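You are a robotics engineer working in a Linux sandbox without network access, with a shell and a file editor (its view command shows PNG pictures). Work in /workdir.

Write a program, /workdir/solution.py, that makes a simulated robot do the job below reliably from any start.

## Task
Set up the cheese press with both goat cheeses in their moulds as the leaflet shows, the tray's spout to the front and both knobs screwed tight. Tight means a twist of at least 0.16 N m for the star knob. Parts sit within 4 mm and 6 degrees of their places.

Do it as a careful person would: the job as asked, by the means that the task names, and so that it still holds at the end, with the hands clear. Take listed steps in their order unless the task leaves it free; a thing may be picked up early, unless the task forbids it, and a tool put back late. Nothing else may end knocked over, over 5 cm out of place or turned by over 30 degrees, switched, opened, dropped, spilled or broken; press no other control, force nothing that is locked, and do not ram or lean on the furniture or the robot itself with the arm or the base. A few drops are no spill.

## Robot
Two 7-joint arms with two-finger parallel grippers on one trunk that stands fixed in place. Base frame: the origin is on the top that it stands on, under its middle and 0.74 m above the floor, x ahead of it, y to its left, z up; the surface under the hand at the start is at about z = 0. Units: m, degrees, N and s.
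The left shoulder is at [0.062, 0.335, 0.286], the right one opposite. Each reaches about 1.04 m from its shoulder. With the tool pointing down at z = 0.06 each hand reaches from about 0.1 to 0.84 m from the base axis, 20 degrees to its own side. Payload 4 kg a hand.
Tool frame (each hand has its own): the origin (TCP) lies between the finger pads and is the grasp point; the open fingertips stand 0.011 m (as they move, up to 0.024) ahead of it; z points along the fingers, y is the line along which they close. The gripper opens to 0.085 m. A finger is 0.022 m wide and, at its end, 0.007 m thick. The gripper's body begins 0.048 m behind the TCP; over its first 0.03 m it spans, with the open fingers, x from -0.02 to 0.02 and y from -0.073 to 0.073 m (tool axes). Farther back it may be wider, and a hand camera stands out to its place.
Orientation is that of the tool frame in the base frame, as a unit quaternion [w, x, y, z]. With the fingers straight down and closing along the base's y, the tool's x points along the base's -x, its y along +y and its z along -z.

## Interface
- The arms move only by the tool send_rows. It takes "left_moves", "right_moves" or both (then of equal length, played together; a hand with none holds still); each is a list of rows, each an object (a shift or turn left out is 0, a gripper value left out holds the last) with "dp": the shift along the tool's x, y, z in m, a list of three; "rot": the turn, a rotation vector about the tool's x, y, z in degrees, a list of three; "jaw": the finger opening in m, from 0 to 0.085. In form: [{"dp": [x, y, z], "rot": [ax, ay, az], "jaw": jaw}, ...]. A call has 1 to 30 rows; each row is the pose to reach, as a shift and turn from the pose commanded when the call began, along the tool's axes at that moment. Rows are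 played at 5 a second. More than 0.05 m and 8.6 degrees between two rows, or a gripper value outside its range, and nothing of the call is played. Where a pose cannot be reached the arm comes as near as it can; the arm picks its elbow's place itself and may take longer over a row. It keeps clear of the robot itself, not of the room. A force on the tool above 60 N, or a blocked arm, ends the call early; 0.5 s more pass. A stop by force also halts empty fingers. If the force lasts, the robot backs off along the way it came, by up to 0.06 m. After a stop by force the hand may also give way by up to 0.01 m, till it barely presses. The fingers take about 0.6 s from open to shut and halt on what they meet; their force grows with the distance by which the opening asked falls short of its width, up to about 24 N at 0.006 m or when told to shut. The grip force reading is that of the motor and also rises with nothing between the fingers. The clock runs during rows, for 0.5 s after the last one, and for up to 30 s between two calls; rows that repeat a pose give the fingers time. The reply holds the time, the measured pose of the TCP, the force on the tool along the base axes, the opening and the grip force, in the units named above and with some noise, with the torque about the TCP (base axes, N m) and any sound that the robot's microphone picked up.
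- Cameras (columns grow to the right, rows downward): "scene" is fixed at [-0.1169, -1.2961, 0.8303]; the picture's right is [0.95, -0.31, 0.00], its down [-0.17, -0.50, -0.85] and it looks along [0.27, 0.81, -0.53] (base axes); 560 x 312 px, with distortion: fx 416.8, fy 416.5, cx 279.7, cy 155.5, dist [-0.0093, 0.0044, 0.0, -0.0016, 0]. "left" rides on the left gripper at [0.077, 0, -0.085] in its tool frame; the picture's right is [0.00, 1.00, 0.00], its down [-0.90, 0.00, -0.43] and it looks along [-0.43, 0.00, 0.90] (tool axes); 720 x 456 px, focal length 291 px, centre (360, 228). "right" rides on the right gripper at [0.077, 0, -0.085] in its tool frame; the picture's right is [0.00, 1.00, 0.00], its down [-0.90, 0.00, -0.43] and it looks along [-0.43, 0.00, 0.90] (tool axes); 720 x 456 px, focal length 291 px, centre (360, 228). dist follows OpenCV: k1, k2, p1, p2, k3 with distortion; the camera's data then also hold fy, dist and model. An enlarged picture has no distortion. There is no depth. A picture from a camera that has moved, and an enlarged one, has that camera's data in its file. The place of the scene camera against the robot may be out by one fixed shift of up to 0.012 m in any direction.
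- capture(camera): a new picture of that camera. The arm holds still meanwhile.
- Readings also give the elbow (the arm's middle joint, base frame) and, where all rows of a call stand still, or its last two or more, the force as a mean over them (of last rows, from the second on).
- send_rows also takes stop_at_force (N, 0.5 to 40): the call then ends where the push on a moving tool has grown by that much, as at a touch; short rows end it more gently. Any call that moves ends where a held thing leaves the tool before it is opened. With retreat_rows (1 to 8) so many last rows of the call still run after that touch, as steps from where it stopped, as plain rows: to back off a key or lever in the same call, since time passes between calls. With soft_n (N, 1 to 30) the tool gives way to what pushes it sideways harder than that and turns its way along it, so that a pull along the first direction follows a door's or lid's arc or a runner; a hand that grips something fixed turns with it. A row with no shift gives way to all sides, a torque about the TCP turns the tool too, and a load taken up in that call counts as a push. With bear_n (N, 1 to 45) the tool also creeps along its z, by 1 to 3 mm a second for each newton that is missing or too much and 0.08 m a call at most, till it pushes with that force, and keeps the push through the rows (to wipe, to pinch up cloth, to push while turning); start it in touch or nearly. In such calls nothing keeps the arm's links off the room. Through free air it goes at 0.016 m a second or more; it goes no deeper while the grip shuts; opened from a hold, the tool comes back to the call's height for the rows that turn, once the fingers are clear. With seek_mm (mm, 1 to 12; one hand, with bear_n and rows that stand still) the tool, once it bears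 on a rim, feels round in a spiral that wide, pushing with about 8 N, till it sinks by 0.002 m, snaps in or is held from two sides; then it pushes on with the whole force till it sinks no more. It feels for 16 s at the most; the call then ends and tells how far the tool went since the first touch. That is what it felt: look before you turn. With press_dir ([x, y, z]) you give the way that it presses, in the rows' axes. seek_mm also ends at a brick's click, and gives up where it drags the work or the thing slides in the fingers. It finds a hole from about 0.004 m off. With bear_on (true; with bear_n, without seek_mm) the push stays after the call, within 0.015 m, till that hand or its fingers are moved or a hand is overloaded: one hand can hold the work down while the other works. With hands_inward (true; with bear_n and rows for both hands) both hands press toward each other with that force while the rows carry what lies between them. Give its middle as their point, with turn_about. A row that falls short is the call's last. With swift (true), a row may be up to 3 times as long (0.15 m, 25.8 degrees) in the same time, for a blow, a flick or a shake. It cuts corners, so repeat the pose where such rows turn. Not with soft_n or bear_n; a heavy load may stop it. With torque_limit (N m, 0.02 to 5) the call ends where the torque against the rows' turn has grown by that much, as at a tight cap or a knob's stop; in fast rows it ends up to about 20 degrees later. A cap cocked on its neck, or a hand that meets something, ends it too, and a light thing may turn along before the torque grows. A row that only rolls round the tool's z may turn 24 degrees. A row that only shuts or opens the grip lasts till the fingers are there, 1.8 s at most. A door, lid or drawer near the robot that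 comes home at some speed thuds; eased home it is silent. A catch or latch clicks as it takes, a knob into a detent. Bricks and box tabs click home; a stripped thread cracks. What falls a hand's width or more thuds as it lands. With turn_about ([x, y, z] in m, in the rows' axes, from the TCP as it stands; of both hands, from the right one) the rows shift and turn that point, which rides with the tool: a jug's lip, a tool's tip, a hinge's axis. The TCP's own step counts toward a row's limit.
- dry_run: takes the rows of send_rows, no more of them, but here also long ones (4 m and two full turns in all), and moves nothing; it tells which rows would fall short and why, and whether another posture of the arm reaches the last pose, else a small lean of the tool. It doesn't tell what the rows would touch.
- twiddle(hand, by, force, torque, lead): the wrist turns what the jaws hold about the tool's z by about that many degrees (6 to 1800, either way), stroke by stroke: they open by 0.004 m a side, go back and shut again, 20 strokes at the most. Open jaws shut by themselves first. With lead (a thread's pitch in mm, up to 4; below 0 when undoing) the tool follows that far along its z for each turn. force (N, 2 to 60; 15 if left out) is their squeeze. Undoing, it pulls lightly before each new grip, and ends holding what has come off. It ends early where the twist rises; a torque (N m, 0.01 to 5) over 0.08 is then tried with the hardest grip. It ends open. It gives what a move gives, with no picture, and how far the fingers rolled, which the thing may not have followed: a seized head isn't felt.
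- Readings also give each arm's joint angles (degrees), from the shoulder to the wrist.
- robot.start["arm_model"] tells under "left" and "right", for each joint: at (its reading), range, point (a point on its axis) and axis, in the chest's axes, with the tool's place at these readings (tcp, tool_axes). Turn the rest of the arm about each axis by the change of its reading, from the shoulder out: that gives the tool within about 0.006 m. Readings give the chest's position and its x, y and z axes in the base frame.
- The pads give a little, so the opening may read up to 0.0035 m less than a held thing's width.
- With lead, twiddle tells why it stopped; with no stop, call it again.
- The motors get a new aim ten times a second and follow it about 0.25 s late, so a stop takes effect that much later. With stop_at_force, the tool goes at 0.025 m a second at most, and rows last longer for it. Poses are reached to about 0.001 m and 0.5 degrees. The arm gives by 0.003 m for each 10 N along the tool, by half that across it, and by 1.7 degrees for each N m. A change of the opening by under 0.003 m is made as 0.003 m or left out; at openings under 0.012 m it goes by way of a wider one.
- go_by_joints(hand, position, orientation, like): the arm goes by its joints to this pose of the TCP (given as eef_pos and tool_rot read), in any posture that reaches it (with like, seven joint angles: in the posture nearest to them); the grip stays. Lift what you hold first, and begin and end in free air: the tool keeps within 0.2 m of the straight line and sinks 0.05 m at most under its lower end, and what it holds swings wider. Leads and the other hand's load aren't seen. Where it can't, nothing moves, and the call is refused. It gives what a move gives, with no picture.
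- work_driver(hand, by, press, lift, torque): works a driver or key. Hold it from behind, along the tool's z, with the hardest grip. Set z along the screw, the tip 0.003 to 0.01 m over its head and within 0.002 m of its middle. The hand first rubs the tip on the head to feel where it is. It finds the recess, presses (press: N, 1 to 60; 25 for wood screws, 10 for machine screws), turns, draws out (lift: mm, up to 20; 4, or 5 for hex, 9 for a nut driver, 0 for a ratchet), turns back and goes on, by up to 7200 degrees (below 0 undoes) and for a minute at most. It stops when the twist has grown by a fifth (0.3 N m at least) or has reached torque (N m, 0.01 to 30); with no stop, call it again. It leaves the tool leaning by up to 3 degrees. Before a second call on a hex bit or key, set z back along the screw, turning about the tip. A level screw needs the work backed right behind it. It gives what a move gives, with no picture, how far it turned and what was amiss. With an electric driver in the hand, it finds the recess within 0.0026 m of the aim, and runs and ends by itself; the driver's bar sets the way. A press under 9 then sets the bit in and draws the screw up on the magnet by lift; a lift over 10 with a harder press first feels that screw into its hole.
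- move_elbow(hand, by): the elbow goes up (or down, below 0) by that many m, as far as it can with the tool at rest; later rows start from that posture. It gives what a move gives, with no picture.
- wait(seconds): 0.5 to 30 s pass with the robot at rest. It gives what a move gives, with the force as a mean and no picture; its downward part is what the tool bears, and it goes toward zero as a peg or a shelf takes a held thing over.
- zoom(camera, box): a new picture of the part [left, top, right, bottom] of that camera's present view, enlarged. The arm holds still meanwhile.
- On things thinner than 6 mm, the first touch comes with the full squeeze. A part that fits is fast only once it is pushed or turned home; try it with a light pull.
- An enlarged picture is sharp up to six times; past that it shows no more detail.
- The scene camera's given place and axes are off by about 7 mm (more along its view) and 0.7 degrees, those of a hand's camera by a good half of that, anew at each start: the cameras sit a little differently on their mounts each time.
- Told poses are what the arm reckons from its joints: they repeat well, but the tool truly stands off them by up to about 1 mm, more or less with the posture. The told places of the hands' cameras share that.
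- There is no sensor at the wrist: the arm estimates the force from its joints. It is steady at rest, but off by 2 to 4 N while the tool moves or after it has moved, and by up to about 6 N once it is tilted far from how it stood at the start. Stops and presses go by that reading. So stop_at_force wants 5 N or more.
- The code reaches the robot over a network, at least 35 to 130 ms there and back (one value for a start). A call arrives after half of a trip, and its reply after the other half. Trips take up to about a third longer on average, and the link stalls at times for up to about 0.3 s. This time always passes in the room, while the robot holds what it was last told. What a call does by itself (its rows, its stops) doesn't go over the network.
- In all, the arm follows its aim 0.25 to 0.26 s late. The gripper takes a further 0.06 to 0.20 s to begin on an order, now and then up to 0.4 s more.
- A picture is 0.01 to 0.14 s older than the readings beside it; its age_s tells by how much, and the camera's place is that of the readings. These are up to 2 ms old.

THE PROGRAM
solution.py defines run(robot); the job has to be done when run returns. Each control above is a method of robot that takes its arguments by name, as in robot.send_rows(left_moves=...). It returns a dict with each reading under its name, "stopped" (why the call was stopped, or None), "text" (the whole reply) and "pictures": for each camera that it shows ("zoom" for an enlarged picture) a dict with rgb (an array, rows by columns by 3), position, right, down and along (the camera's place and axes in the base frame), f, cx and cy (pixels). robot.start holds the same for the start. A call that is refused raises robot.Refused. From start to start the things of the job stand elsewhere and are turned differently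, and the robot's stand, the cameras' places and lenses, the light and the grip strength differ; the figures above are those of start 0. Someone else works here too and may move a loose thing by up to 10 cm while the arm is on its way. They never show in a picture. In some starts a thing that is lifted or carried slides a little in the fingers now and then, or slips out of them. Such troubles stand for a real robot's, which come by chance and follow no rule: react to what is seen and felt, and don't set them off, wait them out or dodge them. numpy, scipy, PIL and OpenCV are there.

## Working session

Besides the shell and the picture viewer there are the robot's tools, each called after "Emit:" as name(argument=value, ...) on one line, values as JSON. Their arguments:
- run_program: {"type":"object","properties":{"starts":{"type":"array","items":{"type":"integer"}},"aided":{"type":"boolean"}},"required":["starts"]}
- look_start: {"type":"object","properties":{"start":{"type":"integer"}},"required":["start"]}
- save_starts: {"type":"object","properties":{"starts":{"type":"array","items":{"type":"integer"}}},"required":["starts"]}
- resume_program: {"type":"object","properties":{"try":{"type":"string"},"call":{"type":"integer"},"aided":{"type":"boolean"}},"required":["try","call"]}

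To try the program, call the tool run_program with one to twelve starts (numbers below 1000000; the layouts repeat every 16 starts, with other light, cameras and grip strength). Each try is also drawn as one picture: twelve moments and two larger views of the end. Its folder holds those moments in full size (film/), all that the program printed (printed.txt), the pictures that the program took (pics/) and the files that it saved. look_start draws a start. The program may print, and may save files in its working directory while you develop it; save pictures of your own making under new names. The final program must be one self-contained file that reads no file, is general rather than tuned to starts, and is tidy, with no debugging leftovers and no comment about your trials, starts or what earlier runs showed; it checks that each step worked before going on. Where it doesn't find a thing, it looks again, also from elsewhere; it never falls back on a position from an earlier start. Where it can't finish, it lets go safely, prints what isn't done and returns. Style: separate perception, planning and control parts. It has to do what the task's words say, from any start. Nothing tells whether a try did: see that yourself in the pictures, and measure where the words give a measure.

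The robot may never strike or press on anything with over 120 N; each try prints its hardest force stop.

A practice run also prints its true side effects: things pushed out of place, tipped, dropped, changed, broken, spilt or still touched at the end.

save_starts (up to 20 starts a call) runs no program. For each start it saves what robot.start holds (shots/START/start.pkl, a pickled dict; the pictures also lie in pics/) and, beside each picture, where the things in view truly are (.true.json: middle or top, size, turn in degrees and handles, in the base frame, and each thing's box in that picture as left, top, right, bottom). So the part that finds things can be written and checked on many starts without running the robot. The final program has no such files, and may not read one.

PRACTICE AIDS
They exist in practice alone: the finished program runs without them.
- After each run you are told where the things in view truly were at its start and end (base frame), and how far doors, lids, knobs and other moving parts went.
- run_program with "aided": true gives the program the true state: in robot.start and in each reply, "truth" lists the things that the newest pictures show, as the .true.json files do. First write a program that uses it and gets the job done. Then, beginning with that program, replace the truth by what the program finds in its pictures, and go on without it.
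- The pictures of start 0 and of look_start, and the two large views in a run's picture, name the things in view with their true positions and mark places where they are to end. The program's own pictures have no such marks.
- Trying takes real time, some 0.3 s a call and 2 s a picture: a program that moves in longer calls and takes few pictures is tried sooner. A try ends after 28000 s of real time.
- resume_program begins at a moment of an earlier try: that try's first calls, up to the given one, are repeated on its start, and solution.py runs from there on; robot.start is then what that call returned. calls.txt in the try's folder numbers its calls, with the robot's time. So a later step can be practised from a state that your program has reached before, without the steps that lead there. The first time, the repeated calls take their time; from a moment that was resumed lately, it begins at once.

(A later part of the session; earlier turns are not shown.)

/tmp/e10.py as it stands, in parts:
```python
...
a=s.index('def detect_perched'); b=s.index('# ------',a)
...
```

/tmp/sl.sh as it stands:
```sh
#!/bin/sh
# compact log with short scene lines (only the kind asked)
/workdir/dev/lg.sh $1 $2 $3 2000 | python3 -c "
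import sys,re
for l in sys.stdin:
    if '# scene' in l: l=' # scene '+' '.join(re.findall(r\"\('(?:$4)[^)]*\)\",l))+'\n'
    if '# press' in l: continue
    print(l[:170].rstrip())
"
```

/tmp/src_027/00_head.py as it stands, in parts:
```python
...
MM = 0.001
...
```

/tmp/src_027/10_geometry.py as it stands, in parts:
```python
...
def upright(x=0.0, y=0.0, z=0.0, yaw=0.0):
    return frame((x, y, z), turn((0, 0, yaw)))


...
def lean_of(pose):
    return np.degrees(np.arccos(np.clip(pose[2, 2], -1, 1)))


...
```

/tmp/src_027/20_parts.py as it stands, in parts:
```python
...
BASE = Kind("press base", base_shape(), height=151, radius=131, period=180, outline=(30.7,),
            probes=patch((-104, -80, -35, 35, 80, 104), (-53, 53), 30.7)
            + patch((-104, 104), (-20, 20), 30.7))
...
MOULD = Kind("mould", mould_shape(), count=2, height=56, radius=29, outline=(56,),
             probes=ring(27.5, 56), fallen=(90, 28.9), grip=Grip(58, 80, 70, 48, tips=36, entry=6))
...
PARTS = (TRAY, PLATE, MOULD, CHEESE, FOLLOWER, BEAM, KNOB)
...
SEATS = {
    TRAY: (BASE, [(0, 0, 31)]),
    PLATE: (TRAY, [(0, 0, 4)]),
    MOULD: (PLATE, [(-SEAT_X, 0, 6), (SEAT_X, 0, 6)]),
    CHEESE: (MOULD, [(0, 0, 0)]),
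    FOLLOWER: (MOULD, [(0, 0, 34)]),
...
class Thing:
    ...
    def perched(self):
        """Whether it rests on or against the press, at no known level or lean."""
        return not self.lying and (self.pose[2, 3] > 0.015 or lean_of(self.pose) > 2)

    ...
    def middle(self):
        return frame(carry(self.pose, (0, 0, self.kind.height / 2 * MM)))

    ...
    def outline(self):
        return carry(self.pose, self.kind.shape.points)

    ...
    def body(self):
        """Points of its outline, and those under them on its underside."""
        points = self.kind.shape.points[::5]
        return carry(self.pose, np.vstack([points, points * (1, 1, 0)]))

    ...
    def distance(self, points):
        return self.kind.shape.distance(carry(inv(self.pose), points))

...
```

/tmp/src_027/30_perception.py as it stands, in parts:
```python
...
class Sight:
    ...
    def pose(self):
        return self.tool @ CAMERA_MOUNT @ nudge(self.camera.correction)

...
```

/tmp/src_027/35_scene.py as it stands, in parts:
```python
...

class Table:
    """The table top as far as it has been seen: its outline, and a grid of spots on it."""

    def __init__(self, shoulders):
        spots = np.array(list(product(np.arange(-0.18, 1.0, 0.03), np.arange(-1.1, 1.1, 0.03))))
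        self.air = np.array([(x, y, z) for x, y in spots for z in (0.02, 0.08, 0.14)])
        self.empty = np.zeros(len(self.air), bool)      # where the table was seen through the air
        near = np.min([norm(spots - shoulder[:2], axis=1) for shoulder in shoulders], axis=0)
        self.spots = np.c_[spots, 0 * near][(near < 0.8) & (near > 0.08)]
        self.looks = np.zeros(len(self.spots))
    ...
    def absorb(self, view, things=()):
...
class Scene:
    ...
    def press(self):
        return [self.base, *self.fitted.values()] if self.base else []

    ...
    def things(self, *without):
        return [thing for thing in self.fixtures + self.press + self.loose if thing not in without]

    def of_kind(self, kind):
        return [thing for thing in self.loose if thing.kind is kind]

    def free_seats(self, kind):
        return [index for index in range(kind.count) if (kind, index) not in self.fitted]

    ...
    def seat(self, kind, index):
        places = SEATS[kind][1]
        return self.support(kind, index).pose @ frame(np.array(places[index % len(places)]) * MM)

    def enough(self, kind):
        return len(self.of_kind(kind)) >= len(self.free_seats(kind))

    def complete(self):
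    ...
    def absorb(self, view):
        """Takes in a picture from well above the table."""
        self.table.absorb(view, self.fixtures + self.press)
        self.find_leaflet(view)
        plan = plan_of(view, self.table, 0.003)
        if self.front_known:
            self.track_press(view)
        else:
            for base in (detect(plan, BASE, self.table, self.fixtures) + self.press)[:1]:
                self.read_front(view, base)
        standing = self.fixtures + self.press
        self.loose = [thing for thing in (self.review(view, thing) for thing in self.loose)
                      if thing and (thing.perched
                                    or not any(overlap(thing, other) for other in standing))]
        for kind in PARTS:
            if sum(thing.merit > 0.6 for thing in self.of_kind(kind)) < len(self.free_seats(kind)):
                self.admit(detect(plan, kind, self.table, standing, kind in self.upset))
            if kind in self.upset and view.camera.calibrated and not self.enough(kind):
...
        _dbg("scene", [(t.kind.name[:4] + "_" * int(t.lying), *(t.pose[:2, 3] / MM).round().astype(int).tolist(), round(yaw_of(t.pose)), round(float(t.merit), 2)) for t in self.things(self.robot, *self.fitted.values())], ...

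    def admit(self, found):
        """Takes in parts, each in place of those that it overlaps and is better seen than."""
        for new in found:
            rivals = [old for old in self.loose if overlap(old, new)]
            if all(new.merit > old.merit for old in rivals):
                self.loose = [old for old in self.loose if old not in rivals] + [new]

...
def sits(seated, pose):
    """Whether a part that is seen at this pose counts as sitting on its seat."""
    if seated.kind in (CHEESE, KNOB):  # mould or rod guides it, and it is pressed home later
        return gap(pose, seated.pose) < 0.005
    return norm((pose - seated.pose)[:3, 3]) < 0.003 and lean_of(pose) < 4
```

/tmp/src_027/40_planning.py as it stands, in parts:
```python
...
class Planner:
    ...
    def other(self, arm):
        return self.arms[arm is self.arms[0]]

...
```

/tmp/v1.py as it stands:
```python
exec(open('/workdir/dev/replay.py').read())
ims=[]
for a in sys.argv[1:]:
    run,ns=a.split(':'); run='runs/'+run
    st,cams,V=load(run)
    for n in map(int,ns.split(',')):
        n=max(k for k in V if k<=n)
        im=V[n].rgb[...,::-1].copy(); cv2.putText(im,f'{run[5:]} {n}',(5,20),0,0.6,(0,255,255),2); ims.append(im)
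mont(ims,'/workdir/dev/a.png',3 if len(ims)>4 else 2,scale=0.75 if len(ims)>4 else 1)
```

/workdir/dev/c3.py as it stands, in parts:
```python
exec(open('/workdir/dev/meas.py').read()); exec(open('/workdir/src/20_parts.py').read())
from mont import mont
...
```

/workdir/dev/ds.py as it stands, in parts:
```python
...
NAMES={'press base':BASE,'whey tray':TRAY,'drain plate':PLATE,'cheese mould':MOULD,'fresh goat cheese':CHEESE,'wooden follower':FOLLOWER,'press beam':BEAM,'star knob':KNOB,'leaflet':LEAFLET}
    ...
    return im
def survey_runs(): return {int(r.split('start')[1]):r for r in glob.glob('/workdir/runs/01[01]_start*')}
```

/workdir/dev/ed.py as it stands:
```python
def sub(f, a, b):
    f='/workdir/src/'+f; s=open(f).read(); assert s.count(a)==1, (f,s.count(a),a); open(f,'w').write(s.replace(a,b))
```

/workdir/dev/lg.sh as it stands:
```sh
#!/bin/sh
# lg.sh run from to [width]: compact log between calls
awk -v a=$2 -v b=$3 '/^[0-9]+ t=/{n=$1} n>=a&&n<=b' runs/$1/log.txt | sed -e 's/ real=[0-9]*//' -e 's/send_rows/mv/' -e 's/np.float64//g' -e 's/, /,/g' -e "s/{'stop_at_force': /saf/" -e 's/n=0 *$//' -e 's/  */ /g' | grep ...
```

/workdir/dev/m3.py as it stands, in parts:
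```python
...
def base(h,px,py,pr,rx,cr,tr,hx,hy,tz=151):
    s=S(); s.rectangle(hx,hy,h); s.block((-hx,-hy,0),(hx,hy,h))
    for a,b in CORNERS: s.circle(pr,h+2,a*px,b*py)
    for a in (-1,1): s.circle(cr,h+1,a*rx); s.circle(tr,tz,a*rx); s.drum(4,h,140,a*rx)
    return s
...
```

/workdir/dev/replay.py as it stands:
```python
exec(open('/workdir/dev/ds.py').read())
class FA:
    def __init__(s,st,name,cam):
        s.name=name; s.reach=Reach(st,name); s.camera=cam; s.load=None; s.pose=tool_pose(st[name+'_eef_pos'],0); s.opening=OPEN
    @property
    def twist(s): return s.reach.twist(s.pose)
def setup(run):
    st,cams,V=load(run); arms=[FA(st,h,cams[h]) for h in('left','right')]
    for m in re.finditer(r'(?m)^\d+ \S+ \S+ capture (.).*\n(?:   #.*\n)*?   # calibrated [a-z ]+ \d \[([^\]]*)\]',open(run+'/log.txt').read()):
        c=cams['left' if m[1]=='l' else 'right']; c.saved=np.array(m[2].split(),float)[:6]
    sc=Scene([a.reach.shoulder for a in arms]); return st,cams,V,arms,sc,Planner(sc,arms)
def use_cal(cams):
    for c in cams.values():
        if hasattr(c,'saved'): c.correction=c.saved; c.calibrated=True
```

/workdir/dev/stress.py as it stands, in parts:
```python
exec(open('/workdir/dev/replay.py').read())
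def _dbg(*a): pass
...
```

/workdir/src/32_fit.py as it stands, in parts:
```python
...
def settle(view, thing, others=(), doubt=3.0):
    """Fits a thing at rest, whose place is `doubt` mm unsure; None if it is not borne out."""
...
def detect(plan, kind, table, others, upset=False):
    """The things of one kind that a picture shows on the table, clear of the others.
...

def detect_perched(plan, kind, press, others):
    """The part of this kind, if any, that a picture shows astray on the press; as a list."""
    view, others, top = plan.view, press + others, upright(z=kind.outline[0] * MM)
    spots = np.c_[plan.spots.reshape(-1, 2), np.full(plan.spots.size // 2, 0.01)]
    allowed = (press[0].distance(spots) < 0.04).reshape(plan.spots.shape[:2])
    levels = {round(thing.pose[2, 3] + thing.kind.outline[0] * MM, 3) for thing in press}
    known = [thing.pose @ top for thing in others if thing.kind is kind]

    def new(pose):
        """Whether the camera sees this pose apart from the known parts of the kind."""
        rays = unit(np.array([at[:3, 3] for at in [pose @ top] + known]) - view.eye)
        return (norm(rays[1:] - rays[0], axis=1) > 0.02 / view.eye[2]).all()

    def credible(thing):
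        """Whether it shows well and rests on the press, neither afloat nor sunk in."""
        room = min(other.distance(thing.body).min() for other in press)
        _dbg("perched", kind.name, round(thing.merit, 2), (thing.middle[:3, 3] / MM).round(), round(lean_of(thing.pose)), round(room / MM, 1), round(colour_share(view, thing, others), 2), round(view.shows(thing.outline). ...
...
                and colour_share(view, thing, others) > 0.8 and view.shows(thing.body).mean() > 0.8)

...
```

Emit:
run_program(starts=[34,19,20,21,25,28,30,31], aided=true)

```text
start 34: the program ran to its end; ended at 824 s after 372 calls; force stops 0; side effects: none; picture: runs/027_start34/film.png
truly, at the start (base frame, m): press base middle [0.296, -0.069, 0.076], turned -164.0 degrees; whey tray middle [0.423, 0.158, 0.009], turned -76.0 degrees; drain plate middle [0.21, 0.15, 0.014], turned 155.0 degrees; cheese mould middle [0.287, 0.321, 0.028], turned -85.0 degrees; fresh goat cheese middle [0.213, -0.513, 0.027], turned -95.0 degrees; wooden follower middle [0.482, -0.014, 0.022], turned -66.0 degrees; cheese mould middle [0.443, 0.321, 0.028], turned -57.0 degrees; fresh goat cheese middle [0.285, -0.498, 0.027], turned -95.0 degrees; wooden follower middle [0.496, -0.141, 0.022], turned -171.0 degrees; press beam middle [0.175, -0.286, 0.009], turned 69.0 degrees; star knob middle [0.406, -0.296, 0.009], turned -109.0 degrees; star knob middle [0.277, -0.242, 0.009], turned -120.0 degrees; leaflet middle [0.653, 0.132, 0.133], turned -94.0 degrees
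truly, at the end (base frame, m): press base middle [0.296, -0.069, 0.076], turned -164.0 degrees; whey tray middle [0.291, -0.054, 0.04], turned -165.0 degrees; drain plate middle [0.296, -0.069, 0.049], turned -164.0 degrees; cheese mould middle [0.263, -0.078, 0.069], turned -116.0 degrees; wooden follower middle [0.33, -0.058, 0.097], turned -51.0 degrees; cheese mould middle [0.33, -0.059, 0.069], turned -72.0 degrees; wooden follower middle [0.262, -0.077, 0.097], turned -155.0 degrees; press beam middle [0.296, -0.07, 0.128], turned 16.0 degrees; star knob middle [0.377, -0.046, 0.148], turned 136.0 degrees; star knob middle [0.214, -0.092, 0.148], turned -148.0 degrees; small cheese board middle [0.258, -0.517, 0.005], turned -95.0 degrees
drops planned: []
all fitted
The press is set up and both knobs are tight.
setbacks: []

start 19: the program ran to its end; ended at 409 s after 197 calls; force stops 0; side effects: none; picture: runs/027_start19/film.png
truly, at the start (base frame, m): press base middle [0.409, -0.125, 0.076], turned -93.0 degrees; whey tray middle [0.448, 0.111, 0.009], turned -83.0 degrees; drain plate middle [0.189, -0.046, 0.014], turned -22.0 degrees; cheese mould middle [0.312, 0.103, 0.028], turned -124.0 degrees; wooden follower middle [0.537, -0.122, 0.022], turned 63.0 degrees; cheese mould middle [0.319, 0.212, 0.028], turned -97.0 degrees; fresh goat cheese middle [0.363, -0.555, 0.027], turned -98.0 degrees; wooden follower middle [0.602, -0.361, 0.022], turned 134.0 degrees; press beam middle [0.224, -0.257, 0.009], turned 110.0 degrees; star knob middle [0.453, -0.297, 0.009], turned -59.0 degrees; star knob middle [0.465, -0.43, 0.009], turned -125.0 degrees; small cheese board middle [0.318, -0.549, 0.005], turned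 -98.0 degrees; leaflet middle [0.684, 0.16, 0.133], turned -81.0 degrees
truly, at the end (base frame, m): press base middle [0.409, -0.125, 0.076], turned -93.0 degrees; whey tray middle [0.393, -0.125, 0.04], turned -93.0 degrees; drain plate middle [0.258, -0.103, 0.014], turned -102.0 degrees; cheese mould middle [0.312, 0.103, 0.028], turned -124.0 degrees; fresh goat cheese middle [0.274, -0.543, 0.027], turned -98.0 degrees; wooden follower middle [0.537, -0.122, 0.022], turned 63.0 degrees; cheese mould middle [0.319, 0.212, 0.028], turned -97.0 degrees; fresh goat cheese middle [0.363, -0.555, 0.027], turned -98.0 degrees; wooden follower middle [0.602, -0.361, 0.022], turned 134.0 degrees; press beam middle [0.224, -0.257, 0.009], turned 110.0 degrees; star knob middle [0.453, -0.297, 0.009], turned -59.0 degrees; star knob middle [0.465, -0.43, 0.009], turned -125.0 degrees; small cheese board middle [0.318, -0.549, 0.005], turned -98.0 degrees
drops planned: ['drai', 'moul', 'chee', 'foll', 'beam', 'knob']
Not done (no drain plate was found within reach): drain plate not fitted, mould not fitted, mould not fitted, cheese not fitted, cheese not fitted, follower not fitted, follower not fitted, beam not fitted, knob not fitted, knob not fitted, knobs not tight.
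setbacks: ['87:DROP drai', '124:no drain plate was found within reach', '148:no drain plate was found within reach', '173:no drain plate was found within reach', '197:no drain plate was found within reach']

start 20: the program ran to its end; ended at 1292 s after 601 calls; force stops 0; side effects: none; picture: runs/027_start20/film.png
truly, at the start (base frame, m): press base middle [0.502, -0.291, 0.076], turned 177.0 degrees; whey tray middle [0.444, 0.082, 0.009], turned -78.0 degrees; drain plate middle [0.193, 0.093, 0.014], turned -106.0 degrees; cheese mould middle [0.231, 0.261, 0.028], turned -150.0 degrees; fresh goat cheese middle [0.291, -0.489, 0.027], turned -149.0 degrees; wooden follower middle [0.442, -0.575, 0.022], turned 0.0 degrees; cheese mould middle [0.441, 0.255, 0.028], turned 75.0 degrees; fresh goat cheese middle [0.395, -0.485, 0.027], turned -90.0 degrees; wooden follower middle [0.414, -0.051, 0.022], turned 95.0 degrees; press beam middle [0.245, -0.108, 0.009], turned 103.0 degrees; star knob middle [0.413, -0.176, 0.009], turned -92.0 degrees; star knob middle [0.155, -0.321, 0.009], turned 62.0 degrees; leaflet middle [0.632, 0.174, 0.133], turned -90.0 degrees; small cheese board middle [0.35, -0.485, 0.005], turned -90.0 degrees
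truly, at the end (base frame, m): press base middle [0.502, -0.291, 0.076], turned 177.0 degrees; whey tray middle [0.502, -0.274, 0.04], turned 177.0 degrees; drain plate middle [0.5, -0.291, 0.049], turned -3.0 degrees; cheese mould middle [0.466, -0.289, 0.069], turned 100.0 degrees; wooden follower middle [0.466, -0.288, 0.097], turned 41.0 degrees; cheese mould middle [0.536, -0.292, 0.069], turned 12.0 degrees; wooden follower middle [0.535, -0.292, 0.097], turned 2.0 degrees; press beam middle [0.536, -0.175, 0.017], turned 16.0 degrees; star knob middle [0.378, -0.139, 0.009], turned -115.0 degrees; star knob middle [0.155, -0.321, 0.009], turned 62.0 degrees; leaflet middle [0.632, 0.174, 0.133], turned -90.0 degrees
drops planned: ['chee', 'foll', 'beam', 'knob']
Not done (no beam was found within reach): beam not fitted, knob not fitted, knob not fitted, knobs not tight.
setbacks: ['148:DROP chee', '216:DROP foll', '304:DROP beam', '375:no beam was found within reach', '479:no beam was found within reach', '508:no beam was found within reach', '600:no beam was found within reach']

start 21: the program ran to its end; ended at 690 s after 363 calls; force stops 0; side effects: press follower on the floor; picture: runs/027_start21/film.png
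truly, at the start (base frame, m): press base middle [0.391, -0.144, 0.076], turned 94.0 degrees; whey tray middle [0.488, 0.105, 0.009], turned -77.0 degrees; drain plate middle [0.249, 0.102, 0.014], turned 124.0 degrees; cheese mould middle [0.26, 0.242, 0.028], turned -86.0 degrees; fresh goat cheese middle [0.366, -0.619, 0.027], turned -36.0 degrees; wooden follower middle [0.603, -0.426, 0.022], turned 20.0 degrees; cheese mould middle [0.467, 0.252, 0.028], turned -68.0 degrees; fresh goat cheese middle [0.444, -0.557, 0.027], turned -58.0 degrees; wooden follower middle [0.411, -0.319, 0.022], turned 165.0 degrees; press beam middle [0.163, -0.151, 0.009], turned 107.0 degrees; star knob middle [0.258, -0.272, 0.009], turned -145.0 degrees; star knob middle [0.422, -0.45, 0.009], turned -29.0 degrees; leaflet middle [0.684, 0.118, 0.133], turned -92.0 degrees
truly, at the end (base frame, m): press base middle [0.391, -0.144, 0.076], turned 94.0 degrees; whey tray middle [0.408, -0.144, 0.04], turned 93.0 degrees; drain plate middle [0.392, -0.145, 0.049], turned 93.0 degrees; cheese mould middle [0.39, -0.109, 0.069], turned -97.0 degrees; fresh goat cheese middle [0.397, -0.179, 0.058], turned 77.0 degrees; wooden follower middle [0.39, -0.109, 0.097], turned 84.0 degrees; cheese mould middle [0.395, -0.179, 0.069], turned -109.0 degrees; press beam middle [0.163, -0.151, 0.009], turned 107.0 degrees; star knob middle [0.258, -0.272, 0.009], turned -145.0 degrees; star knob middle [0.422, -0.45, 0.009], turned -29.0 degrees; small cheese board middle [0.406, -0.581, 0.005], turned -58.0 degrees
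drops planned: ['foll', 'beam', 'knob']
Not done (no follower was found within reach): follower not fitted, beam not fitted, knob not fitted, knob not fitted, knobs not tight.
setbacks: ['71:drain plate is no longer there', '222:DROP foll', '282:no follower was found within reach', '309:no follower was found within reach', '337:no follower was found within reach', '363:no follower was found within reach']

start 25: the program ran to its end; ended at 696 s after 375 calls; force stops 0; side effects: none; picture: runs/027_start25/film.png
truly, at the start (base frame, m): press base middle [0.386, -0.122, 0.076], turned -89.0 degrees; whey tray middle [0.482, 0.102, 0.009], turned 99.0 degrees; drain plate middle [0.192, -0.001, 0.014], turned 148.0 degrees; cheese mould middle [0.329, 0.183, 0.028], turned -60.0 degrees; fresh goat cheese middle [0.292, -0.544, 0.027], turned -97.0 degrees; wooden follower middle [0.528, -0.261, 0.022], turned -72.0 degrees; cheese mould middle [0.484, 0.251, 0.028], turned -119.0 degrees; fresh goat cheese middle [0.381, -0.555, 0.027], turned -97.0 degrees; wooden follower middle [0.18, -0.268, 0.022], turned -177.0 degrees; press beam middle [0.262, -0.219, 0.009], turned 91.0 degrees; star knob middle [0.391, -0.312, 0.009], turned -121.0 degrees; star knob middle [0.416, -0.396, 0.009], turned -162.0 degrees; leaflet middle [0.668, 0.14, 0.133], turned -90.0 degrees
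truly, at the end (base frame, m): press base middle [0.386, -0.122, 0.076], turned -89.0 degrees; whey tray middle [0.37, -0.122, 0.04], turned -90.0 degrees; drain plate middle [0.387, -0.122, 0.049], turned -89.0 degrees; cheese mould middle [0.388, -0.087, 0.069], turned -89.0 degrees; fresh goat cheese middle [0.388, -0.086, 0.058], turned 6.0 degrees; wooden follower middle [0.252, -0.233, 0.04], turned 21.0 degrees; cheese mould middle [0.388, -0.156, 0.069], turned -163.0 degrees; wooden follower middle [0.388, -0.157, 0.097], turned 139.0 degrees; press beam middle [0.253, -0.219, 0.009], turned 90.0 degrees; star knob middle [0.391, -0.312, 0.009], turned -121.0 degrees; star knob middle [0.416, -0.396, 0.009], turned -162.0 degrees; small cheese board middle [0.336, -0.549, 0.005], turned -97.0 degrees
drops planned: ['foll', 'beam', 'knob']
Not done (no follower was found within reach): follower not fitted, beam not fitted, knob not fitted, knob not fitted, knobs not tight.
setbacks: ['78:t tool; commanded pose is now measured one', '86:drain plate is no longer there', '235:DROP foll', '297:no follower was found within reach', '324:no follower was found within reach', '351:no follower was found within reach', '375:no follower was found within reach']

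start 28: the program ran to its end; ended at 690 s after 415 calls; force stops 0; side effects: none; picture: runs/027_start28/film.png
truly, at the start (base frame, m): press base middle [0.385, -0.168, 0.076], turned -117.0 degrees; whey tray middle [0.391, 0.068, 0.009], turned -87.0 degrees; drain plate middle [0.206, 0.154, 0.014], turned -67.0 degrees; cheese mould middle [0.337, 0.241, 0.028], turned 17.0 degrees; fresh goat cheese middle [0.443, -0.553, 0.027], turned -90.0 degrees; wooden follower middle [0.583, -0.095, 0.022], turned -23.0 degrees; cheese mould middle [0.434, 0.204, 0.028], turned -124.0 degrees; fresh goat cheese middle [0.533, -0.553, 0.027], turned -90.0 degrees; wooden follower middle [0.665, -0.367, 0.022], turned -79.0 degrees; press beam middle [0.164, -0.245, 0.009], turned -96.0 degrees; star knob middle [0.362, -0.34, 0.009], turned -49.0 degrees; star knob middle [0.458, -0.431, 0.009], turned -105.0 degrees; leaflet middle [0.69, 0.186, 0.133], turned -97.0 degrees
truly, at the end (base frame, m): press base middle [0.385, -0.168, 0.076], turned -117.0 degrees; whey tray middle [0.371, -0.161, 0.04], turned -117.0 degrees; drain plate middle [0.386, -0.168, 0.049], turned -118.0 degrees; cheese mould middle [0.403, -0.137, 0.069], turned 96.0 degrees; fresh goat cheese middle [0.403, -0.137, 0.058], turned 12.0 degrees; wooden follower middle [0.37, -0.199, 0.097], turned -12.0 degrees; cheese mould middle [0.371, -0.199, 0.069], turned -121.0 degrees; wooden follower middle [0.665, -0.375, 0.022], turned -85.0 degrees; press beam middle [0.164, -0.245, 0.009], turned -96.0 degrees; star knob middle [0.362, -0.34, 0.009], turned -49.0 degrees; star knob middle [0.458, -0.431, 0.009], turned -105.0 degrees
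drops planned: ['tray', 'drai', 'moul', 'chee', 'foll', 'beam', 'knob']
Not done (the fingers did not close on the follower): follower not fitted, follower not fitted, beam not fitted, knob not fitted, knob not fitted, knobs not tight.
setbacks: ['62:DROP tray', '134:DROP drai', '177:DROP moul', '289:DROP chee', '355:DROP foll', '368:fingers did not close on follower', '382:fingers did not close on follower', '396:fingers did not close on follower', '411:fingers did not close on follower']

start 30: the program ran to its end; ended at 1159 s after 638 calls; force stops 0; side effects: press knob on the floor; picture: runs/027_start30/film.png
truly, at the start (base frame, m): press base middle [0.373, -0.236, 0.076], turned -88.0 degrees; whey tray middle [0.416, 0.025, 0.009], turned -102.0 degrees; drain plate middle [0.229, 0.014, 0.014], turned -34.0 degrees; cheese mould middle [0.307, 0.268, 0.028], turned -115.0 degrees; fresh goat cheese middle [0.326, -0.654, 0.027], turned -61.0 degrees; wooden follower middle [0.531, -0.276, 0.022], turned -65.0 degrees; cheese mould middle [0.41, 0.214, 0.028], turned -27.0 degrees; fresh goat cheese middle [0.413, -0.596, 0.027], turned 85.0 degrees; wooden follower middle [0.243, -0.37, 0.022], turned -19.0 degrees; press beam middle [0.106, -0.206, 0.009], turned -5.0 degrees; star knob middle [0.259, -0.286, 0.009], turned 47.0 degrees; star knob middle [0.349, -0.482, 0.009], turned -62.0 degrees; leaflet middle [0.628, 0.155, 0.133], turned -94.0 degrees
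truly, at the end (base frame, m): press base middle [0.373, -0.236, 0.076], turned -88.0 degrees; whey tray middle [0.357, -0.237, 0.04], turned -88.0 degrees; drain plate middle [0.374, -0.236, 0.049], turned 92.0 degrees; cheese mould middle [0.377, -0.271, 0.069], turned 111.0 degrees; wooden follower middle [0.375, -0.201, 0.097], turned -155.0 degrees; cheese mould middle [0.374, -0.201, 0.069], turned -63.0 degrees; wooden follower middle [0.377, -0.271, 0.097], turned 15.0 degrees; press beam middle [0.373, -0.236, 0.128], turned -88.0 degrees; star knob middle [0.369, -0.151, 0.148], turned -32.0 degrees; small cheese board middle [0.365, -0.632, 0.005], turned -61.0 degrees
drops planned: ['moul', 'chee', 'foll', 'beam', 'knob']
Not done (no knob was found within reach): knob not fitted, knobs not tight.
setbacks: ['109:DROP moul', '185:DROP chee', '233:t tool; commanded pose is now measured one', '286:DROP foll', '413:DROP beam', '460:DROP knob', '560:no knob was found within reach', '585:no knob was found within reach', '611:no knob was found within reach', '638:no knob was found within reach']

start 31: the program ran to its end; ended at 231 s after 137 calls; force stops 0; side effects: none; picture: runs/027_start31/film.png
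truly, at the start (base frame, m): press base middle [0.38, -0.135, 0.076], turned -87.0 degrees; whey tray middle [0.434, 0.106, 0.009], turned -82.0 degrees; drain plate middle [0.159, 0.068, 0.014], turned 78.0 degrees; cheese mould middle [0.239, 0.243, 0.028], turned -112.0 degrees; fresh goat cheese middle [0.399, -0.592, 0.027], turned 84.0 degrees; wooden follower middle [0.526, -0.222, 0.022], turned 107.0 degrees; cheese mould middle [0.449, 0.282, 0.028], turned -64.0 degrees; fresh goat cheese middle [0.497, -0.597, 0.027], turned 29.0 degrees; wooden follower middle [0.259, -0.409, 0.022], turned 116.0 degrees; press beam middle [0.185, -0.169, 0.009], turned -30.0 degrees; star knob middle [0.466, -0.328, 0.009], turned -105.0 degrees; star knob middle [0.411, -0.436, 0.009], turned -12.0 degrees; leaflet middle [0.665, 0.22, 0.133], turned -93.0 degrees; small cheese board middle [0.435, -0.566, 0.005], turned -79.0 degrees
truly, at the end (base frame, m): press base middle [0.38, -0.135, 0.076], turned -87.0 degrees; whey tray middle [0.364, -0.136, 0.04], turned -87.0 degrees; drain plate middle [0.469, -0.032, 0.029], turned 93.0 degrees; cheese mould middle [0.239, 0.243, 0.028], turned -112.0 degrees; fresh goat cheese middle [0.399, -0.592, 0.027], turned 84.0 degrees; wooden follower middle [0.526, -0.222, 0.022], turned 107.0 degrees; cheese mould middle [0.449, 0.282, 0.028], turned -64.0 degrees; fresh goat cheese middle [0.497, -0.597, 0.027], turned 29.0 degrees; wooden follower middle [0.259, -0.409, 0.022], turned 116.0 degrees; press beam middle [0.185, -0.169, 0.009], turned -30.0 degrees; star knob middle [0.466, -0.328, 0.009], turned -105.0 degrees; star knob middle [0.411, -0.436, 0.009], turned -12.0 degrees; leaflet middle [0.665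, 0.22, 0.133], turned -93.0 degrees
drops planned: ['tray', 'drai', 'moul', 'chee', 'foll', 'beam', 'knob']
Not done (the drain plate is no longer there): drain plate not fitted, mould not fitted, mould not fitted, cheese not fitted, cheese not fitted, follower not fitted, follower not fitted, beam not fitted, knob not fitted, knob not fitted, knobs not tight.
setbacks: ['54:DROP tray', '97:DROP drai', '104:drain plate is no longer there', '115:drain plate is no longer there', '123:drain plate is no longer there', '133:drain plate is no longer there']
```

```bash
cd /workdir && /tmp/sl.sh 027_start19 87 112 'drai' 2>/dev/null | cut -c1-170 | grep -v " mv \|dry_run" | head -24; echo; dev/lg.sh 027_start28 355 369 170 | grep -v "# scene" | tail -22; echo; dev/lg.sh 027_start31 97 105 150 | grep -v "# scene" | head -12
```

```text
 # SETBACK DROP drai
89 t=170.4 capture r
 # scene
92 t=177.3 capture r
 # scene
95 t=182.1 capture r
 # scene
98 t=187.9 capture r
 # scene
101 t=194.9 capture r
 # scene
104 t=202.9 capture r
 # scene
107 t=214.4 capture r
 # scene
110 t=221.1 capture l
 # scene

 # perched follower 0.71 [ 373. -197. 118.] 4 -2.2 1.0 1.0
 # perched follower 0.71 [ 373. -197. 118.] 5 -2.6 1.0 1.0
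 # perched follower 0.71 [ 373. -197. 118.] 5 -2.5 1.0 1.0
 # perched follower 0.71 [ 373. -197. 118.] 5 -2.4 1.0 1.0
 # perched follower 0.71 [ 373. -197. 118.] 5 -2.5 1.0 1.0
 # perched follower 0.64 [ 373. -198. 121.] 2 1.1 1.0 1.0
 # perched follower 0.63 [ 373. -197. 121.] 2 1.2 1.0 1.0
 # perched follower 0.57 [ 378. -196. 117.] 20 -4.6 1.0 1.0
359 t=601.2 mv r n=6 p=[374.9,-195.4,189.4] F=[2.0,0.6,-1.9] T=0.19 w=0.0445 g=0.0 j=[25,16,1,112,1,56,6]
360 t=601.2 capture r 
 # press 0.69 0.52 0.06 [ 384.7 -168.3 -0.6] -117.01
361 t=604.5 mv r n=3 p=[377.1,-194.5,175.3] F=[2.2,2.0,-1.1] T=0.26 w=0.0445 g=0.0 j=[27,18,3,112,0,55,6]
362 t=604.5 capture r 
 # settle follower 0.56 [ 374.2 -196.3 96.1] 0.0 [2.2 1.5]
363 t=605.8 mv r n=3 p=[377.0,-194.7,176.8] F=[-2.2,-2.3,0.5] T=0.21 w=0.0445 g=0.0 j=[25,15,3,116,-2,50,8]
364 t=608.3 mv r n=10 saf8} p=[375.0,-195.7,146.4] F=[0.2,0.0,-0.3] T=0.27 w=0.0445 g=0.0 j=[25,18,3,119,-2,44,9]
365 t=609.3 mv r n=2 p=[375.2,-196.7,146.6] F=[1.4,-0.4,-0.7] T=0.24 w=0.0445 g=0.0 j=[25,18,3,118,-1,44,8]
366 t=610.3 mv r n=2 p=[375.1,-195.6,147.5] F=[-0.3,0.9,-0.1] T=0.2 w=0.0445 g=0.1 j=[25,18,3,118,-1,44,8]
367 t=611.2 mv r n=2 p=[375.2,-196.7,146.3] F=[-1.3,1.3,-0.6] T=0.17 w=0.0445 g=0.0 j=[24,18,3,119,-2,44,9]
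368 t=612.4 mv r n=2 p=[375.2,-196.7,146.2] F=[-1.0,1.5,-0.5] T=0.17 w=0.0116 g=0.0 j=[25,18,3,119,-2,44,9]
 # SETBACK the fingers did not close on the follower
369 t=613.6 mv r n=2 p=[375.2,-196.7,146.2] F=[-0.9,1.4,-0.5] T=0.17 w=0.0256 g=0.1 j=[25,18,3,119,-2,44,9]

97 t=169.2 mv l n=2 p=[449.9,-30.2,214.6] F=[-1.2,-0.7,0.0] T=-0.01 w=0.0168 g=0.2 j=[48,35,10,76,-6,71,-41] heard: thud
 # SETBACK DROP drai
98 t=170.5 mv l n=2 p=[449.9,-30.2,214.5] F=[-1.0,-0.7,0.0] T=-0.01 w=0.0308 g=0.2 j=[48,35,10,76,-6,71,-41]
99 t=170.5 capture l 
 # press 0.73 0.84 0.11 [ 379.8 -133.7 -0.4] -86.94
101 t=173.4 mv l n=5 p=[464.0,-31.0,188.3] F=[0.0,0.5,2.3] T=0.12 w=0.0308 g=0.1 j=[47,37,10,76,-7,67,-40]
102 t=173.4 capture l 
 # press 0.72 0.83 0.11 [ 379.4 -133.6 -0.5] -86.88
103 t=176.2 mv l n=7 p=[463.6,-32.2,64.3] F=[0.4,1.2,1.7] T=0.08 w=0.0308 g=0.1 j=[46,46,8,85,-8,50,-38]
104 t=176.2 capture l 
 # SETBACK the drain plate is no longer there
105 t=177.5 mv l n=2 p=[463.6,-32.3,64.5] F=[0.3,1.1,1.7] T=0.09 w=0.0448 g=0.1 j=[46,46,8,85,-8,50,-38]
```

```bash
cd /workdir && f(){ awk -v a=$2 '/ capture /&&$1>a{print $1; if(++c=='$3')exit}' runs/$1/log.txt | tail -1; }; python3 /tmp/v1.py 027_start19:$(f 027_start19 87 1) 027_start28:$(f 027_start28 355 1) 027_start31:104 027_start20:$(f 027_start20 304 1) && python3 -c "
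import cv2; im=cv2.imread('/workdir/dev/a.png'); cv2.imwrite('/workdir/dev/a.png',cv2.resize(im,None,fx=.75,fy=.75,interpolation=cv2.INTER_AREA))"
```

```text
(no output)
```

View /workdir/dev/a.png

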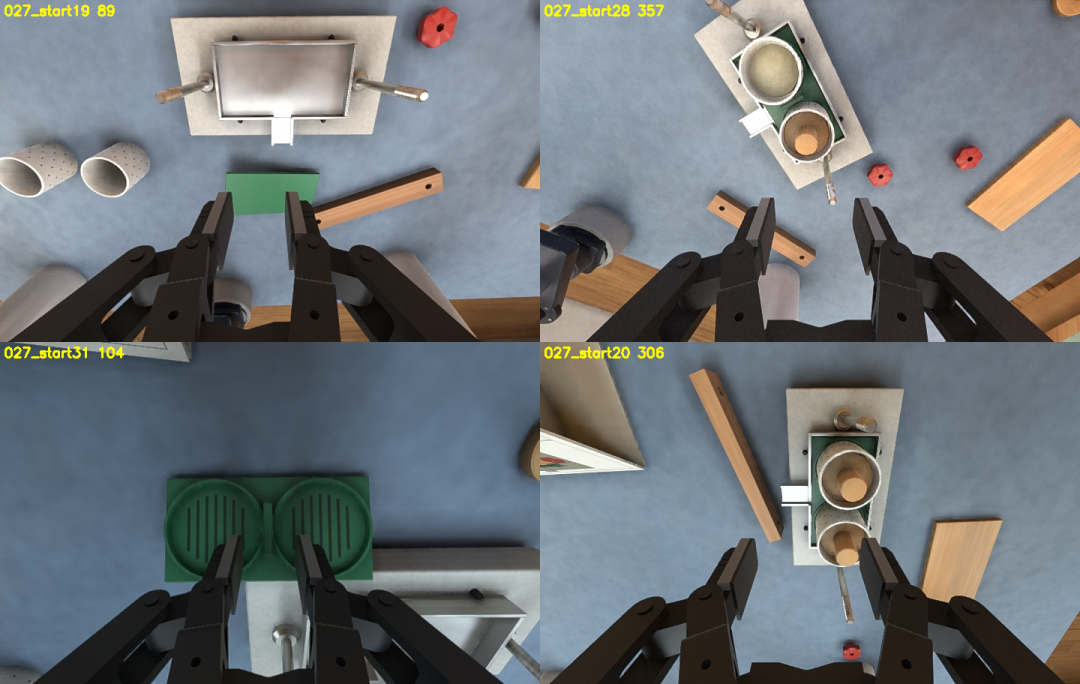

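```bash
cd /workdir && grep -h "# scene" runs/027_start31/log.txt | tail -5 | grep -o "('drai[^)]*)" ; cat > /tmp/e11.py <<'EOF'
exec(open('/workdir/dev/ed.py').read())
sub('32_fit.py','''def detect_perched(plan, kind, press, others):
    """The part of this kind, if any, that a picture shows astray on the press; as a list."""
    view, others, top = plan.view, press + others, upright(z=kind.outline[0] * MM)
    spots = np.c_[plan.spots.reshape(-1, 2), np.full(plan.spots.size // 2, 0.01)]
    allowed = (press[0].distance(spots) < 0.04).reshape(plan.spots.shape[:2])
    levels = {round(thing.pose[2, 3] + thing.kind.outline[0] * MM, 3) for thing in press}
''','''def detect_perched(plan, kind, props, fixtures):
    """The part of this kind, if any, that a picture shows resting on the props; as a list."""
    view, others, top = plan.view, props + fixtures, upright(z=kind.outline[0] * MM)
    spots = np.c_[plan.spots.reshape(-1, 2), np.full(plan.spots.size // 2, 0.01)]
    allowed = np.min([prop.distance(spots) for prop in props], axis=0) < 0.04
    allowed = allowed.reshape(plan.spots.shape[:2])
    levels = {0.015} | {round(prop.pose[2, 3] + prop.kind.outline[0] * MM, 3) for prop in props
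                        if prop.perched or prop.kind is BASE}
''')
sub('32_fit.py','''        """Whether it shows well and rests on the press, neither afloat nor sunk in."""
        room = min(other.distance(thing.body).min() for other in press)
''','''        """Whether it shows well and rests on a prop, neither afloat nor sunk in."""
        room = min(prop.distance(thing.body).min() for prop in props)
''')
sub('32_fit.py','''        return (thing.merit > 0.57 and abs(room + 0.001) < 0.005
''','''        return (thing.merit > 0.57 and abs(room + 0.001) < 0.005 and min(thing.body[:, 2]) > -0.005
''')
sub('20_parts.py','''"""Whether it rests on or against the press, at no known level or lean."""''','''"""Whether it rests on or against something other than the table and the cheese board."""''')
sub('35_scene.py','''            if sum(thing.merit > 0.6 for thing in self.of_kind(kind)) < len(self.free_seats(kind)):
                self.admit(detect(plan, kind, self.table, standing, kind in self.upset))
            if kind in self.upset and view.camera.calibrated and not self.enough(kind):
                self.admit(detect_perched(plan, kind, self.press, self.fixtures + self.loose))
''','''            if not self.enough(kind, SURE):
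                self.admit(detect(plan, kind, self.table, standing, kind in self.upset))
            if not self.enough(kind, SURE) and kind in self.upset and view.camera.calibrated:
                self.find_astray(plan, kind)
''')
sub('35_scene.py','''    def enough(self, kind):
        return len(self.of_kind(kind)) >= len(self.free_seats(kind))
''','''    def enough(self, kind, merit=0.0):
        return sum(part.merit >= merit for part in self.of_kind(kind)) >= len(self.free_seats(kind))
''')
sub('35_scene.py','''    def admit(self, found):''','''    def find_astray(self, plan, kind):
        """Looks for a fallen part in the moulds, and on or against the press and the other parts."""
        for index in self.free_seats(kind) if SEATS[kind][0] is MOULD else ():
            seated = Thing(kind, self.seat(kind, index))
            seen = settle(plan.view, seated, self.things(), 1.0)
            if seen and sits(seated, seen.pose) and abs(seen.pose - seated.pose)[2, 3] < 0.005:
                self.fitted[kind, index] = seated
                return
        doubtful = [thing for thing in self.of_kind(kind) if thing.merit < SURE]
        self.admit(detect_perched(plan, kind, self.things(*self.fixtures, *doubtful), self.fixtures))

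    def admit(self, found):''')
sub('35_scene.py','''class Table:
''','''SURE = 0.6  # merit from which a part counts as well seen


class Table:
''')
EOF
python3 /tmp/e11.py && python3 dev/lint.py; cat src/*.py | awk 'length>100 && !/_dbg/'
cat > /tmp/per3.py <<'EOF'
exec(open('/workdir/dev/replay.py').read())
def _dbg(*a): pass
from multiprocessing import Pool
KN={k.name[:4]:k for k in PARTS}
def one(job):
    run,after,nviews=job; run='/workdir/runs/'+run
    st,cams,V,arms,sc,P=setup(run); use_cal(cams); L=open(run+'/log.txt').read(); out=[]
    for k in [-1,0]+sorted(V)[2:8]: sc.table.absorb(V[k])
    m=[m for m in re.finditer(r'(?m)^(\d+) .*\n   # SETBACK DROP (\w+)',L) if int(m[1])==after][0]; kind=KN[m[2]]
    import ast
    old=ast.literal_eval(re.findall(r'# scene (\[.*\]) \[',L[:m.start()])[-1])
    p=re.findall(r'# press 0\.[5-9]\d? 0\.[3-9]\d? \S+ \[([^\]]*)\] (\S+)',L[:m.start()])[-1]
    sc.base=Thing(BASE,upright(*np.array(p[0].split(),float)[:2]*MM,0,float(p[1]))); sc.front=-9*sc.base.pose[:2,1]
    for k in PARTS[:PARTS.index(kind)]:
        for i in range(k.count): sc.fitted[k,i]=Thing(k,sc.seat(k,i))
    taken=np.array(re.findall(r'# settle [a-z ]+ \S+ \[([^\]]*)\]',L[:m.start()])[-1].split(),float)
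    for n,x,y,yaw,merit in old:
        if n in KN and np.hypot(x-taken[0],y-taken[1])>25: sc.loose.append(Thing(KN[n],upright(x*MM,y*MM,.01*(n=='chee'),yaw),merit))
    sc.upset.add(kind); nfit=len(sc.fitted)
    for k in [k for k in sorted(V) if k>after][:nviews]:
        t0=time.time(); sc.absorb(V[k])
        out.append((k,[((t.middle[:3,3]/MM).round().astype(int).tolist(),round(lean_of(t.pose)),round(float(t.merit),2)) for t in sc.of_kind(kind)],'seated' *(len(sc.fitted)>nfit),round(time.time()-t0)))
        if sc.enough(kind,SURE): break
    truth=[[round(c*1000) for c in t['centre']] for t in V[k].st.get('truth') or [] if NAMES.get(t['name']) is kind]
    return run[-7:],kind.name,'true',truth,out[-2:],len(out)
jobs=[(r.split('/')[-1],int(m[1]),3) for r in sorted(glob.glob('/workdir/runs/027_*')) for m in re.finditer(r'(?m)^(\d+) .*\n   # SETBACK DROP',open(r+'/log.txt').read())]
with Pool(2) as p:
    for r in p.imap(one,jobs): print(*r,flush=True)
EOF
time timeout 560 python3 /tmp/per3.py
```

```text
('drai', 460, -32, 93, 0.62)
('drai', 464, -31, 93, 0.64)
('drai', 460, -32, 93, 0.64)
('drai', 463, -31, 93, 0.59)
('drai', 463, -31, 93, 0.6)
undefined set()
unused []
attrs? ['append', 'integers', 'pop', 'remove', 'uniform', 'update']
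        """Looks for a fallen part in the moulds, and on or against the press and the other parts."""
        self.admit(detect_perched(plan, kind, self.things(*self.fixtures, *doubtful), self.fixtures))
start19 drain plate true [[258, -103, 14]] [(92, [], '', 7), (95, [], '', 4)] 3
start20 cheese true [[291, -489, 27], [658, -442, 17]] [(150, [([290, -488, 27], 0, 0.73), ([657, -440, 17], 0, 0.76)], '', 6)] 1
start20 follower true [[442, -575, 22], [505, -225, 65]] [(221, [([441, -576, 22], 0, 0.82)], '', 13), (224, [([441, -576, 22], 0, 0.82)], '', 11)] 3
start20 beam true [[536, -175, 17]] [(309, [], '', 11), (312, [], '', 10)] 3
start21 follower true [[603, -426, 22], [-336, -893, -722]] [(227, [([603, -426, 22], 0, 0.73)], '', 8), (230, [([603, -426, 22], 0, 0.73)], '', 8)] 3
start25 follower true [[252, -233, 40], [180, -268, 22]] [(240, [([179, -268, 22], 0, 0.82)], '', 10), (243, [([179, -268, 22], 0, 0.72)], '', 13)] 3
start28 tray true [[362, -172, 70]] [(67, [], '', 9), (73, [([375, -179, 60], 13, 0.62)], '', 10)] 3
start28 drain plate true [[473, -297, 14]] [(136, [([473, -297, 14], 0, 0.91)], '', 1)] 1
start28 mould true [[673, -196, 29], [434, 204, 28]] [(182, [([434, 207, 28], 0, 0.71), ([433, 169, 29], 90, 0.49)], '', 11), (185, [([434, 207, 28], 0, 0.71)], '', 4)] 3
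start28 cheese true [[519, -151, 17], [533, -553, 27]] [(291, [([533, -553, 27], 0, 0.79), ([519, -151, 17], 0, 0.82)], '', 7)] 1
start28 follower true [[370, -199, 97], [665, -375, 22]] [(357, [([665, -375, 22], 0, 0.69)], 'seated', 5)] 1
start30 mould true [[307, 268, 28], [390, -201, 74]] [(111, [([307, 268, 28], 0, 0.69), ([390, -201, 72], 9, 0.76)], '', 12)] 1
start30 cheese true [[326, -654, 27], [218, -305, 17]] [(190, [([215, -311, 25], 90, 0.55), ([326, -654, 27], 0, 0.7)], '', 5), (192, [([215, -311, 25], 90, 0.55), ([326, -655, 27], 0, 0.68)], '', 6)] 3
start30 follower true [[154, -168, 22], [243, -370, 22]] [(288, [([242, -370, 22], 0, 0.8), ([153, -168, 22], 0, 0.76)], '', 4)] 1
start30 beam true [[288, -159, 34]] [(415, [([288, -158, 33], 22, 0.85)], '', 15)] 1
start30 knob true [[257, -285, 9], [-1925, 1179, -721]] [(466, [([257, -285, 9], 0, 0.83)], '', 3), (469, [([257, -285, 9], 0, 0.84)], '', 5)] 3
start31 tray true [[302, -200, 39]] [(56, [([315, -209, 39], 13, 0.78)], '', 6)] 1
start31 drain plate true [[469, -32, 29]] [(99, [([464, -31, 14], 0, 0.62)], '', 2)] 1
real	3m4.191s
user	6m2.048s
sys	0m2.872s
```

```bash
cd /workdir && cat > /tmp/e12.py <<'EOF'
exec(open('/workdir/dev/ed.py').read())
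sub('35_scene.py','''SURE = 0.6  # merit from which a part counts as well seen
''','''GOOD, SURE = 0.6, 0.7   # merits from which a part is well seen, and surely stands level
''')
sub('35_scene.py','''            if not self.enough(kind, SURE):
''','''            if not self.enough(kind, GOOD):
''')
sub('35_scene.py','''        """Looks for a fallen part in the moulds, and on or against the press and the other parts."""
''','''        """Looks for a fallen part in the moulds, and on or against the press or another part."""
''')
sub('35_scene.py','''        self.admit(detect_perched(plan, kind, self.things(*self.fixtures, *doubtful), self.fixtures))
''','''        props = self.things(*self.fixtures, *doubtful)
        self.admit(detect_perched(plan, kind, props, self.fixtures))
''')
sub('35_scene.py','''        for index in self.free_seats(kind) if SEATS[kind][0] is MOULD else ():
''','''        in_mould = SEATS[kind][0] is MOULD and not self.enough(kind)
        for index in self.free_seats(kind) if in_mould else ():
''')
EOF
python3 /tmp/e12.py; cat src/*.py | awk 'length>100 && !/_dbg/'
sed -e "s/^jobs=.*/jobs=[('027_start31',97,2),('027_start25',235,6),('027_start20',216,6)]/" -e "s/^def _dbg(\*a): pass/def _dbg(*a):\n    if a[0]=='perched' and a[2]>.5: print('     ',*a)/" /tmp/per3.py > /tmp/per4.py; python3 /tmp/per4.py | awk '!/perched/ || !s[$4 $5 $6]++' | cut -c1-220 | head -24
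python3 /tmp/v1.py 027_start25:237,240 027_start20:218,221 && python3 -c "
import cv2; im=cv2.imread('/workdir/dev/a.png'); cv2.imwrite('/workdir/dev/a.png',cv2.resize(im,None,fx=.75,fy=.75,interpolation=cv2.INTER_AREA))"
```

```text
start31 drain plate true [[469, -32, 29]] [(99, [([469, -31, 28], 27, 0.85)], '', 14)] 1
start25 follower true [[252, -233, 40], [180, -268, 22]] [(251, [([179, -267, 22], 0, 0.68), ([251, -233, 41], 1, 0.78)], '', 13), (253, [([178, -268, 22], 0, 0.68)], '', 4)] 6
start20 follower true [[442, -575, 22], [505, -225, 65]] [(230, [([441, -573, 22], 0, 0.68)], '', 5), (232, [([441, -573, 22], 0, 0.7)], '', 4)] 6
```

View /workdir/dev/a.png

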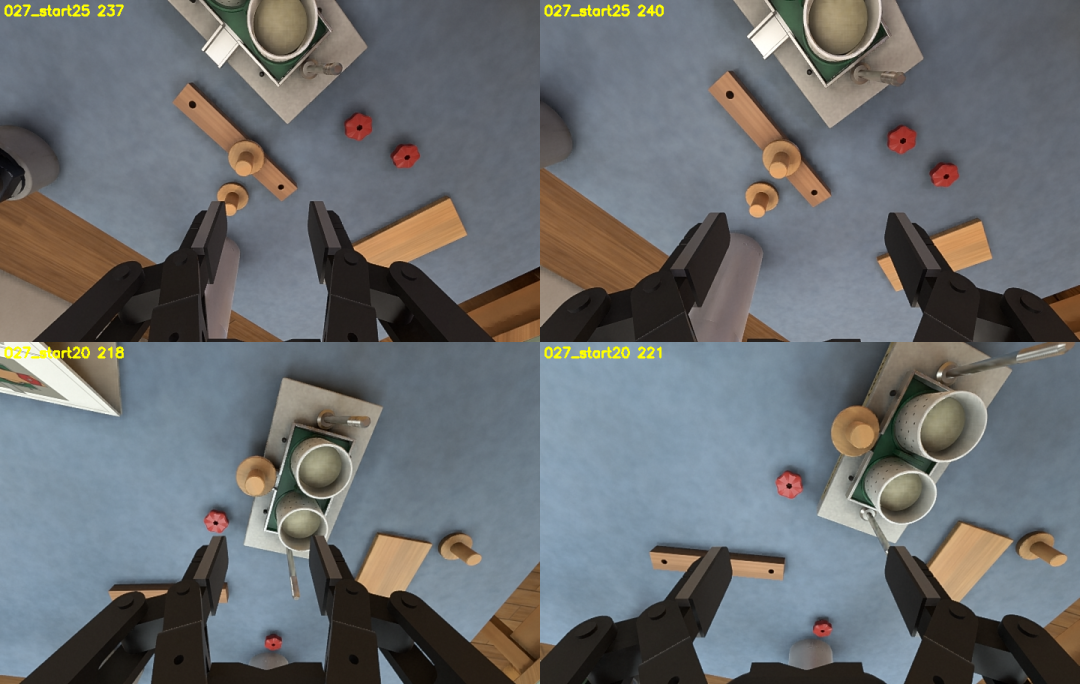

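```bash
cd /workdir && python3 - <<'EOF'
s=open('/tmp/per3.py').read()
s=s.replace("def _dbg(*a): pass","""def _dbg(*a):
    if a[0]=='perched' and not _seen: print('     ',*a); _seen.append(1)
_seen=[]
_dp=detect_perched; _fit=fit
def detect_perched(plan,kind,props,fx):
    global fit
    _seen.clear(); R=[]
    def f(view,things,spread,*a):
        r=_fit(view,things,spread,*a)
        if tuple(spread)==(3,3,5,4,4,3): R.append((round(r.support*min(r.visible+.2,1),2),(things[0].pose[:3,3]/MM).round().astype(int).tolist()))
        return r
    fit=f; o=_dp(plan,kind,props,fx); fit=_fit; print('   fits',[(float(a),b) for a,b in sorted(R)[::-1][:5]]); return o""")
s=s[:s.index('jobs=[')]+"for j in [('027_start25',235,2),('027_start20',216,2)]: print(*one(j)[:4])\n"
open('/tmp/per5.py','w').write(s)
EOF
python3 /tmp/per5.py | cut -c1-230
```

```text
      perched follower 0.77 [ 251. -233.   38.] 1 -2.1 1.0 1.0
   fits [(0.77, [250, -233, 15]), (0.76, [256, -230, 31]), (0.74, [259, -230, 41]), (0.5, [262, -227, 48]), (0.32, [274, -221, 75])]
      perched follower 0.77 [ 251. -233.   38.] 1 -2.0 1.0 1.0
   fits [(0.77, [249, -235, 15]), (0.76, [255, -229, 31]), (0.73, [258, -229, 41]), (0.42, [264, -226, 48]), (0.32, [276, -217, 75])]
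start25 follower true [[252, -233, 40], [180, -268, 22]]
      perched follower 0.69 [ 503. -225.   64.] 1 5.3 1.0 1.0
   fits [(0.68, [504, -223, 41]), (0.68, [504, -226, 48]), (0.68, [501, -226, 31]), (0.59, [495, -223, 15]), (0.46, [513, -226, 75])]
      perched follower 0.76 [ 503. -224.   67.] 0 5.1 1.0 1.0
   fits [(0.76, [504, -223, 48]), (0.76, [504, -223, 41]), (0.76, [504, -226, 31]), (0.59, [504, -229, 15]), (0.55, [501, -217, 75])]
start20 follower true [[442, -575, 22], [505, -225, 65]]
```

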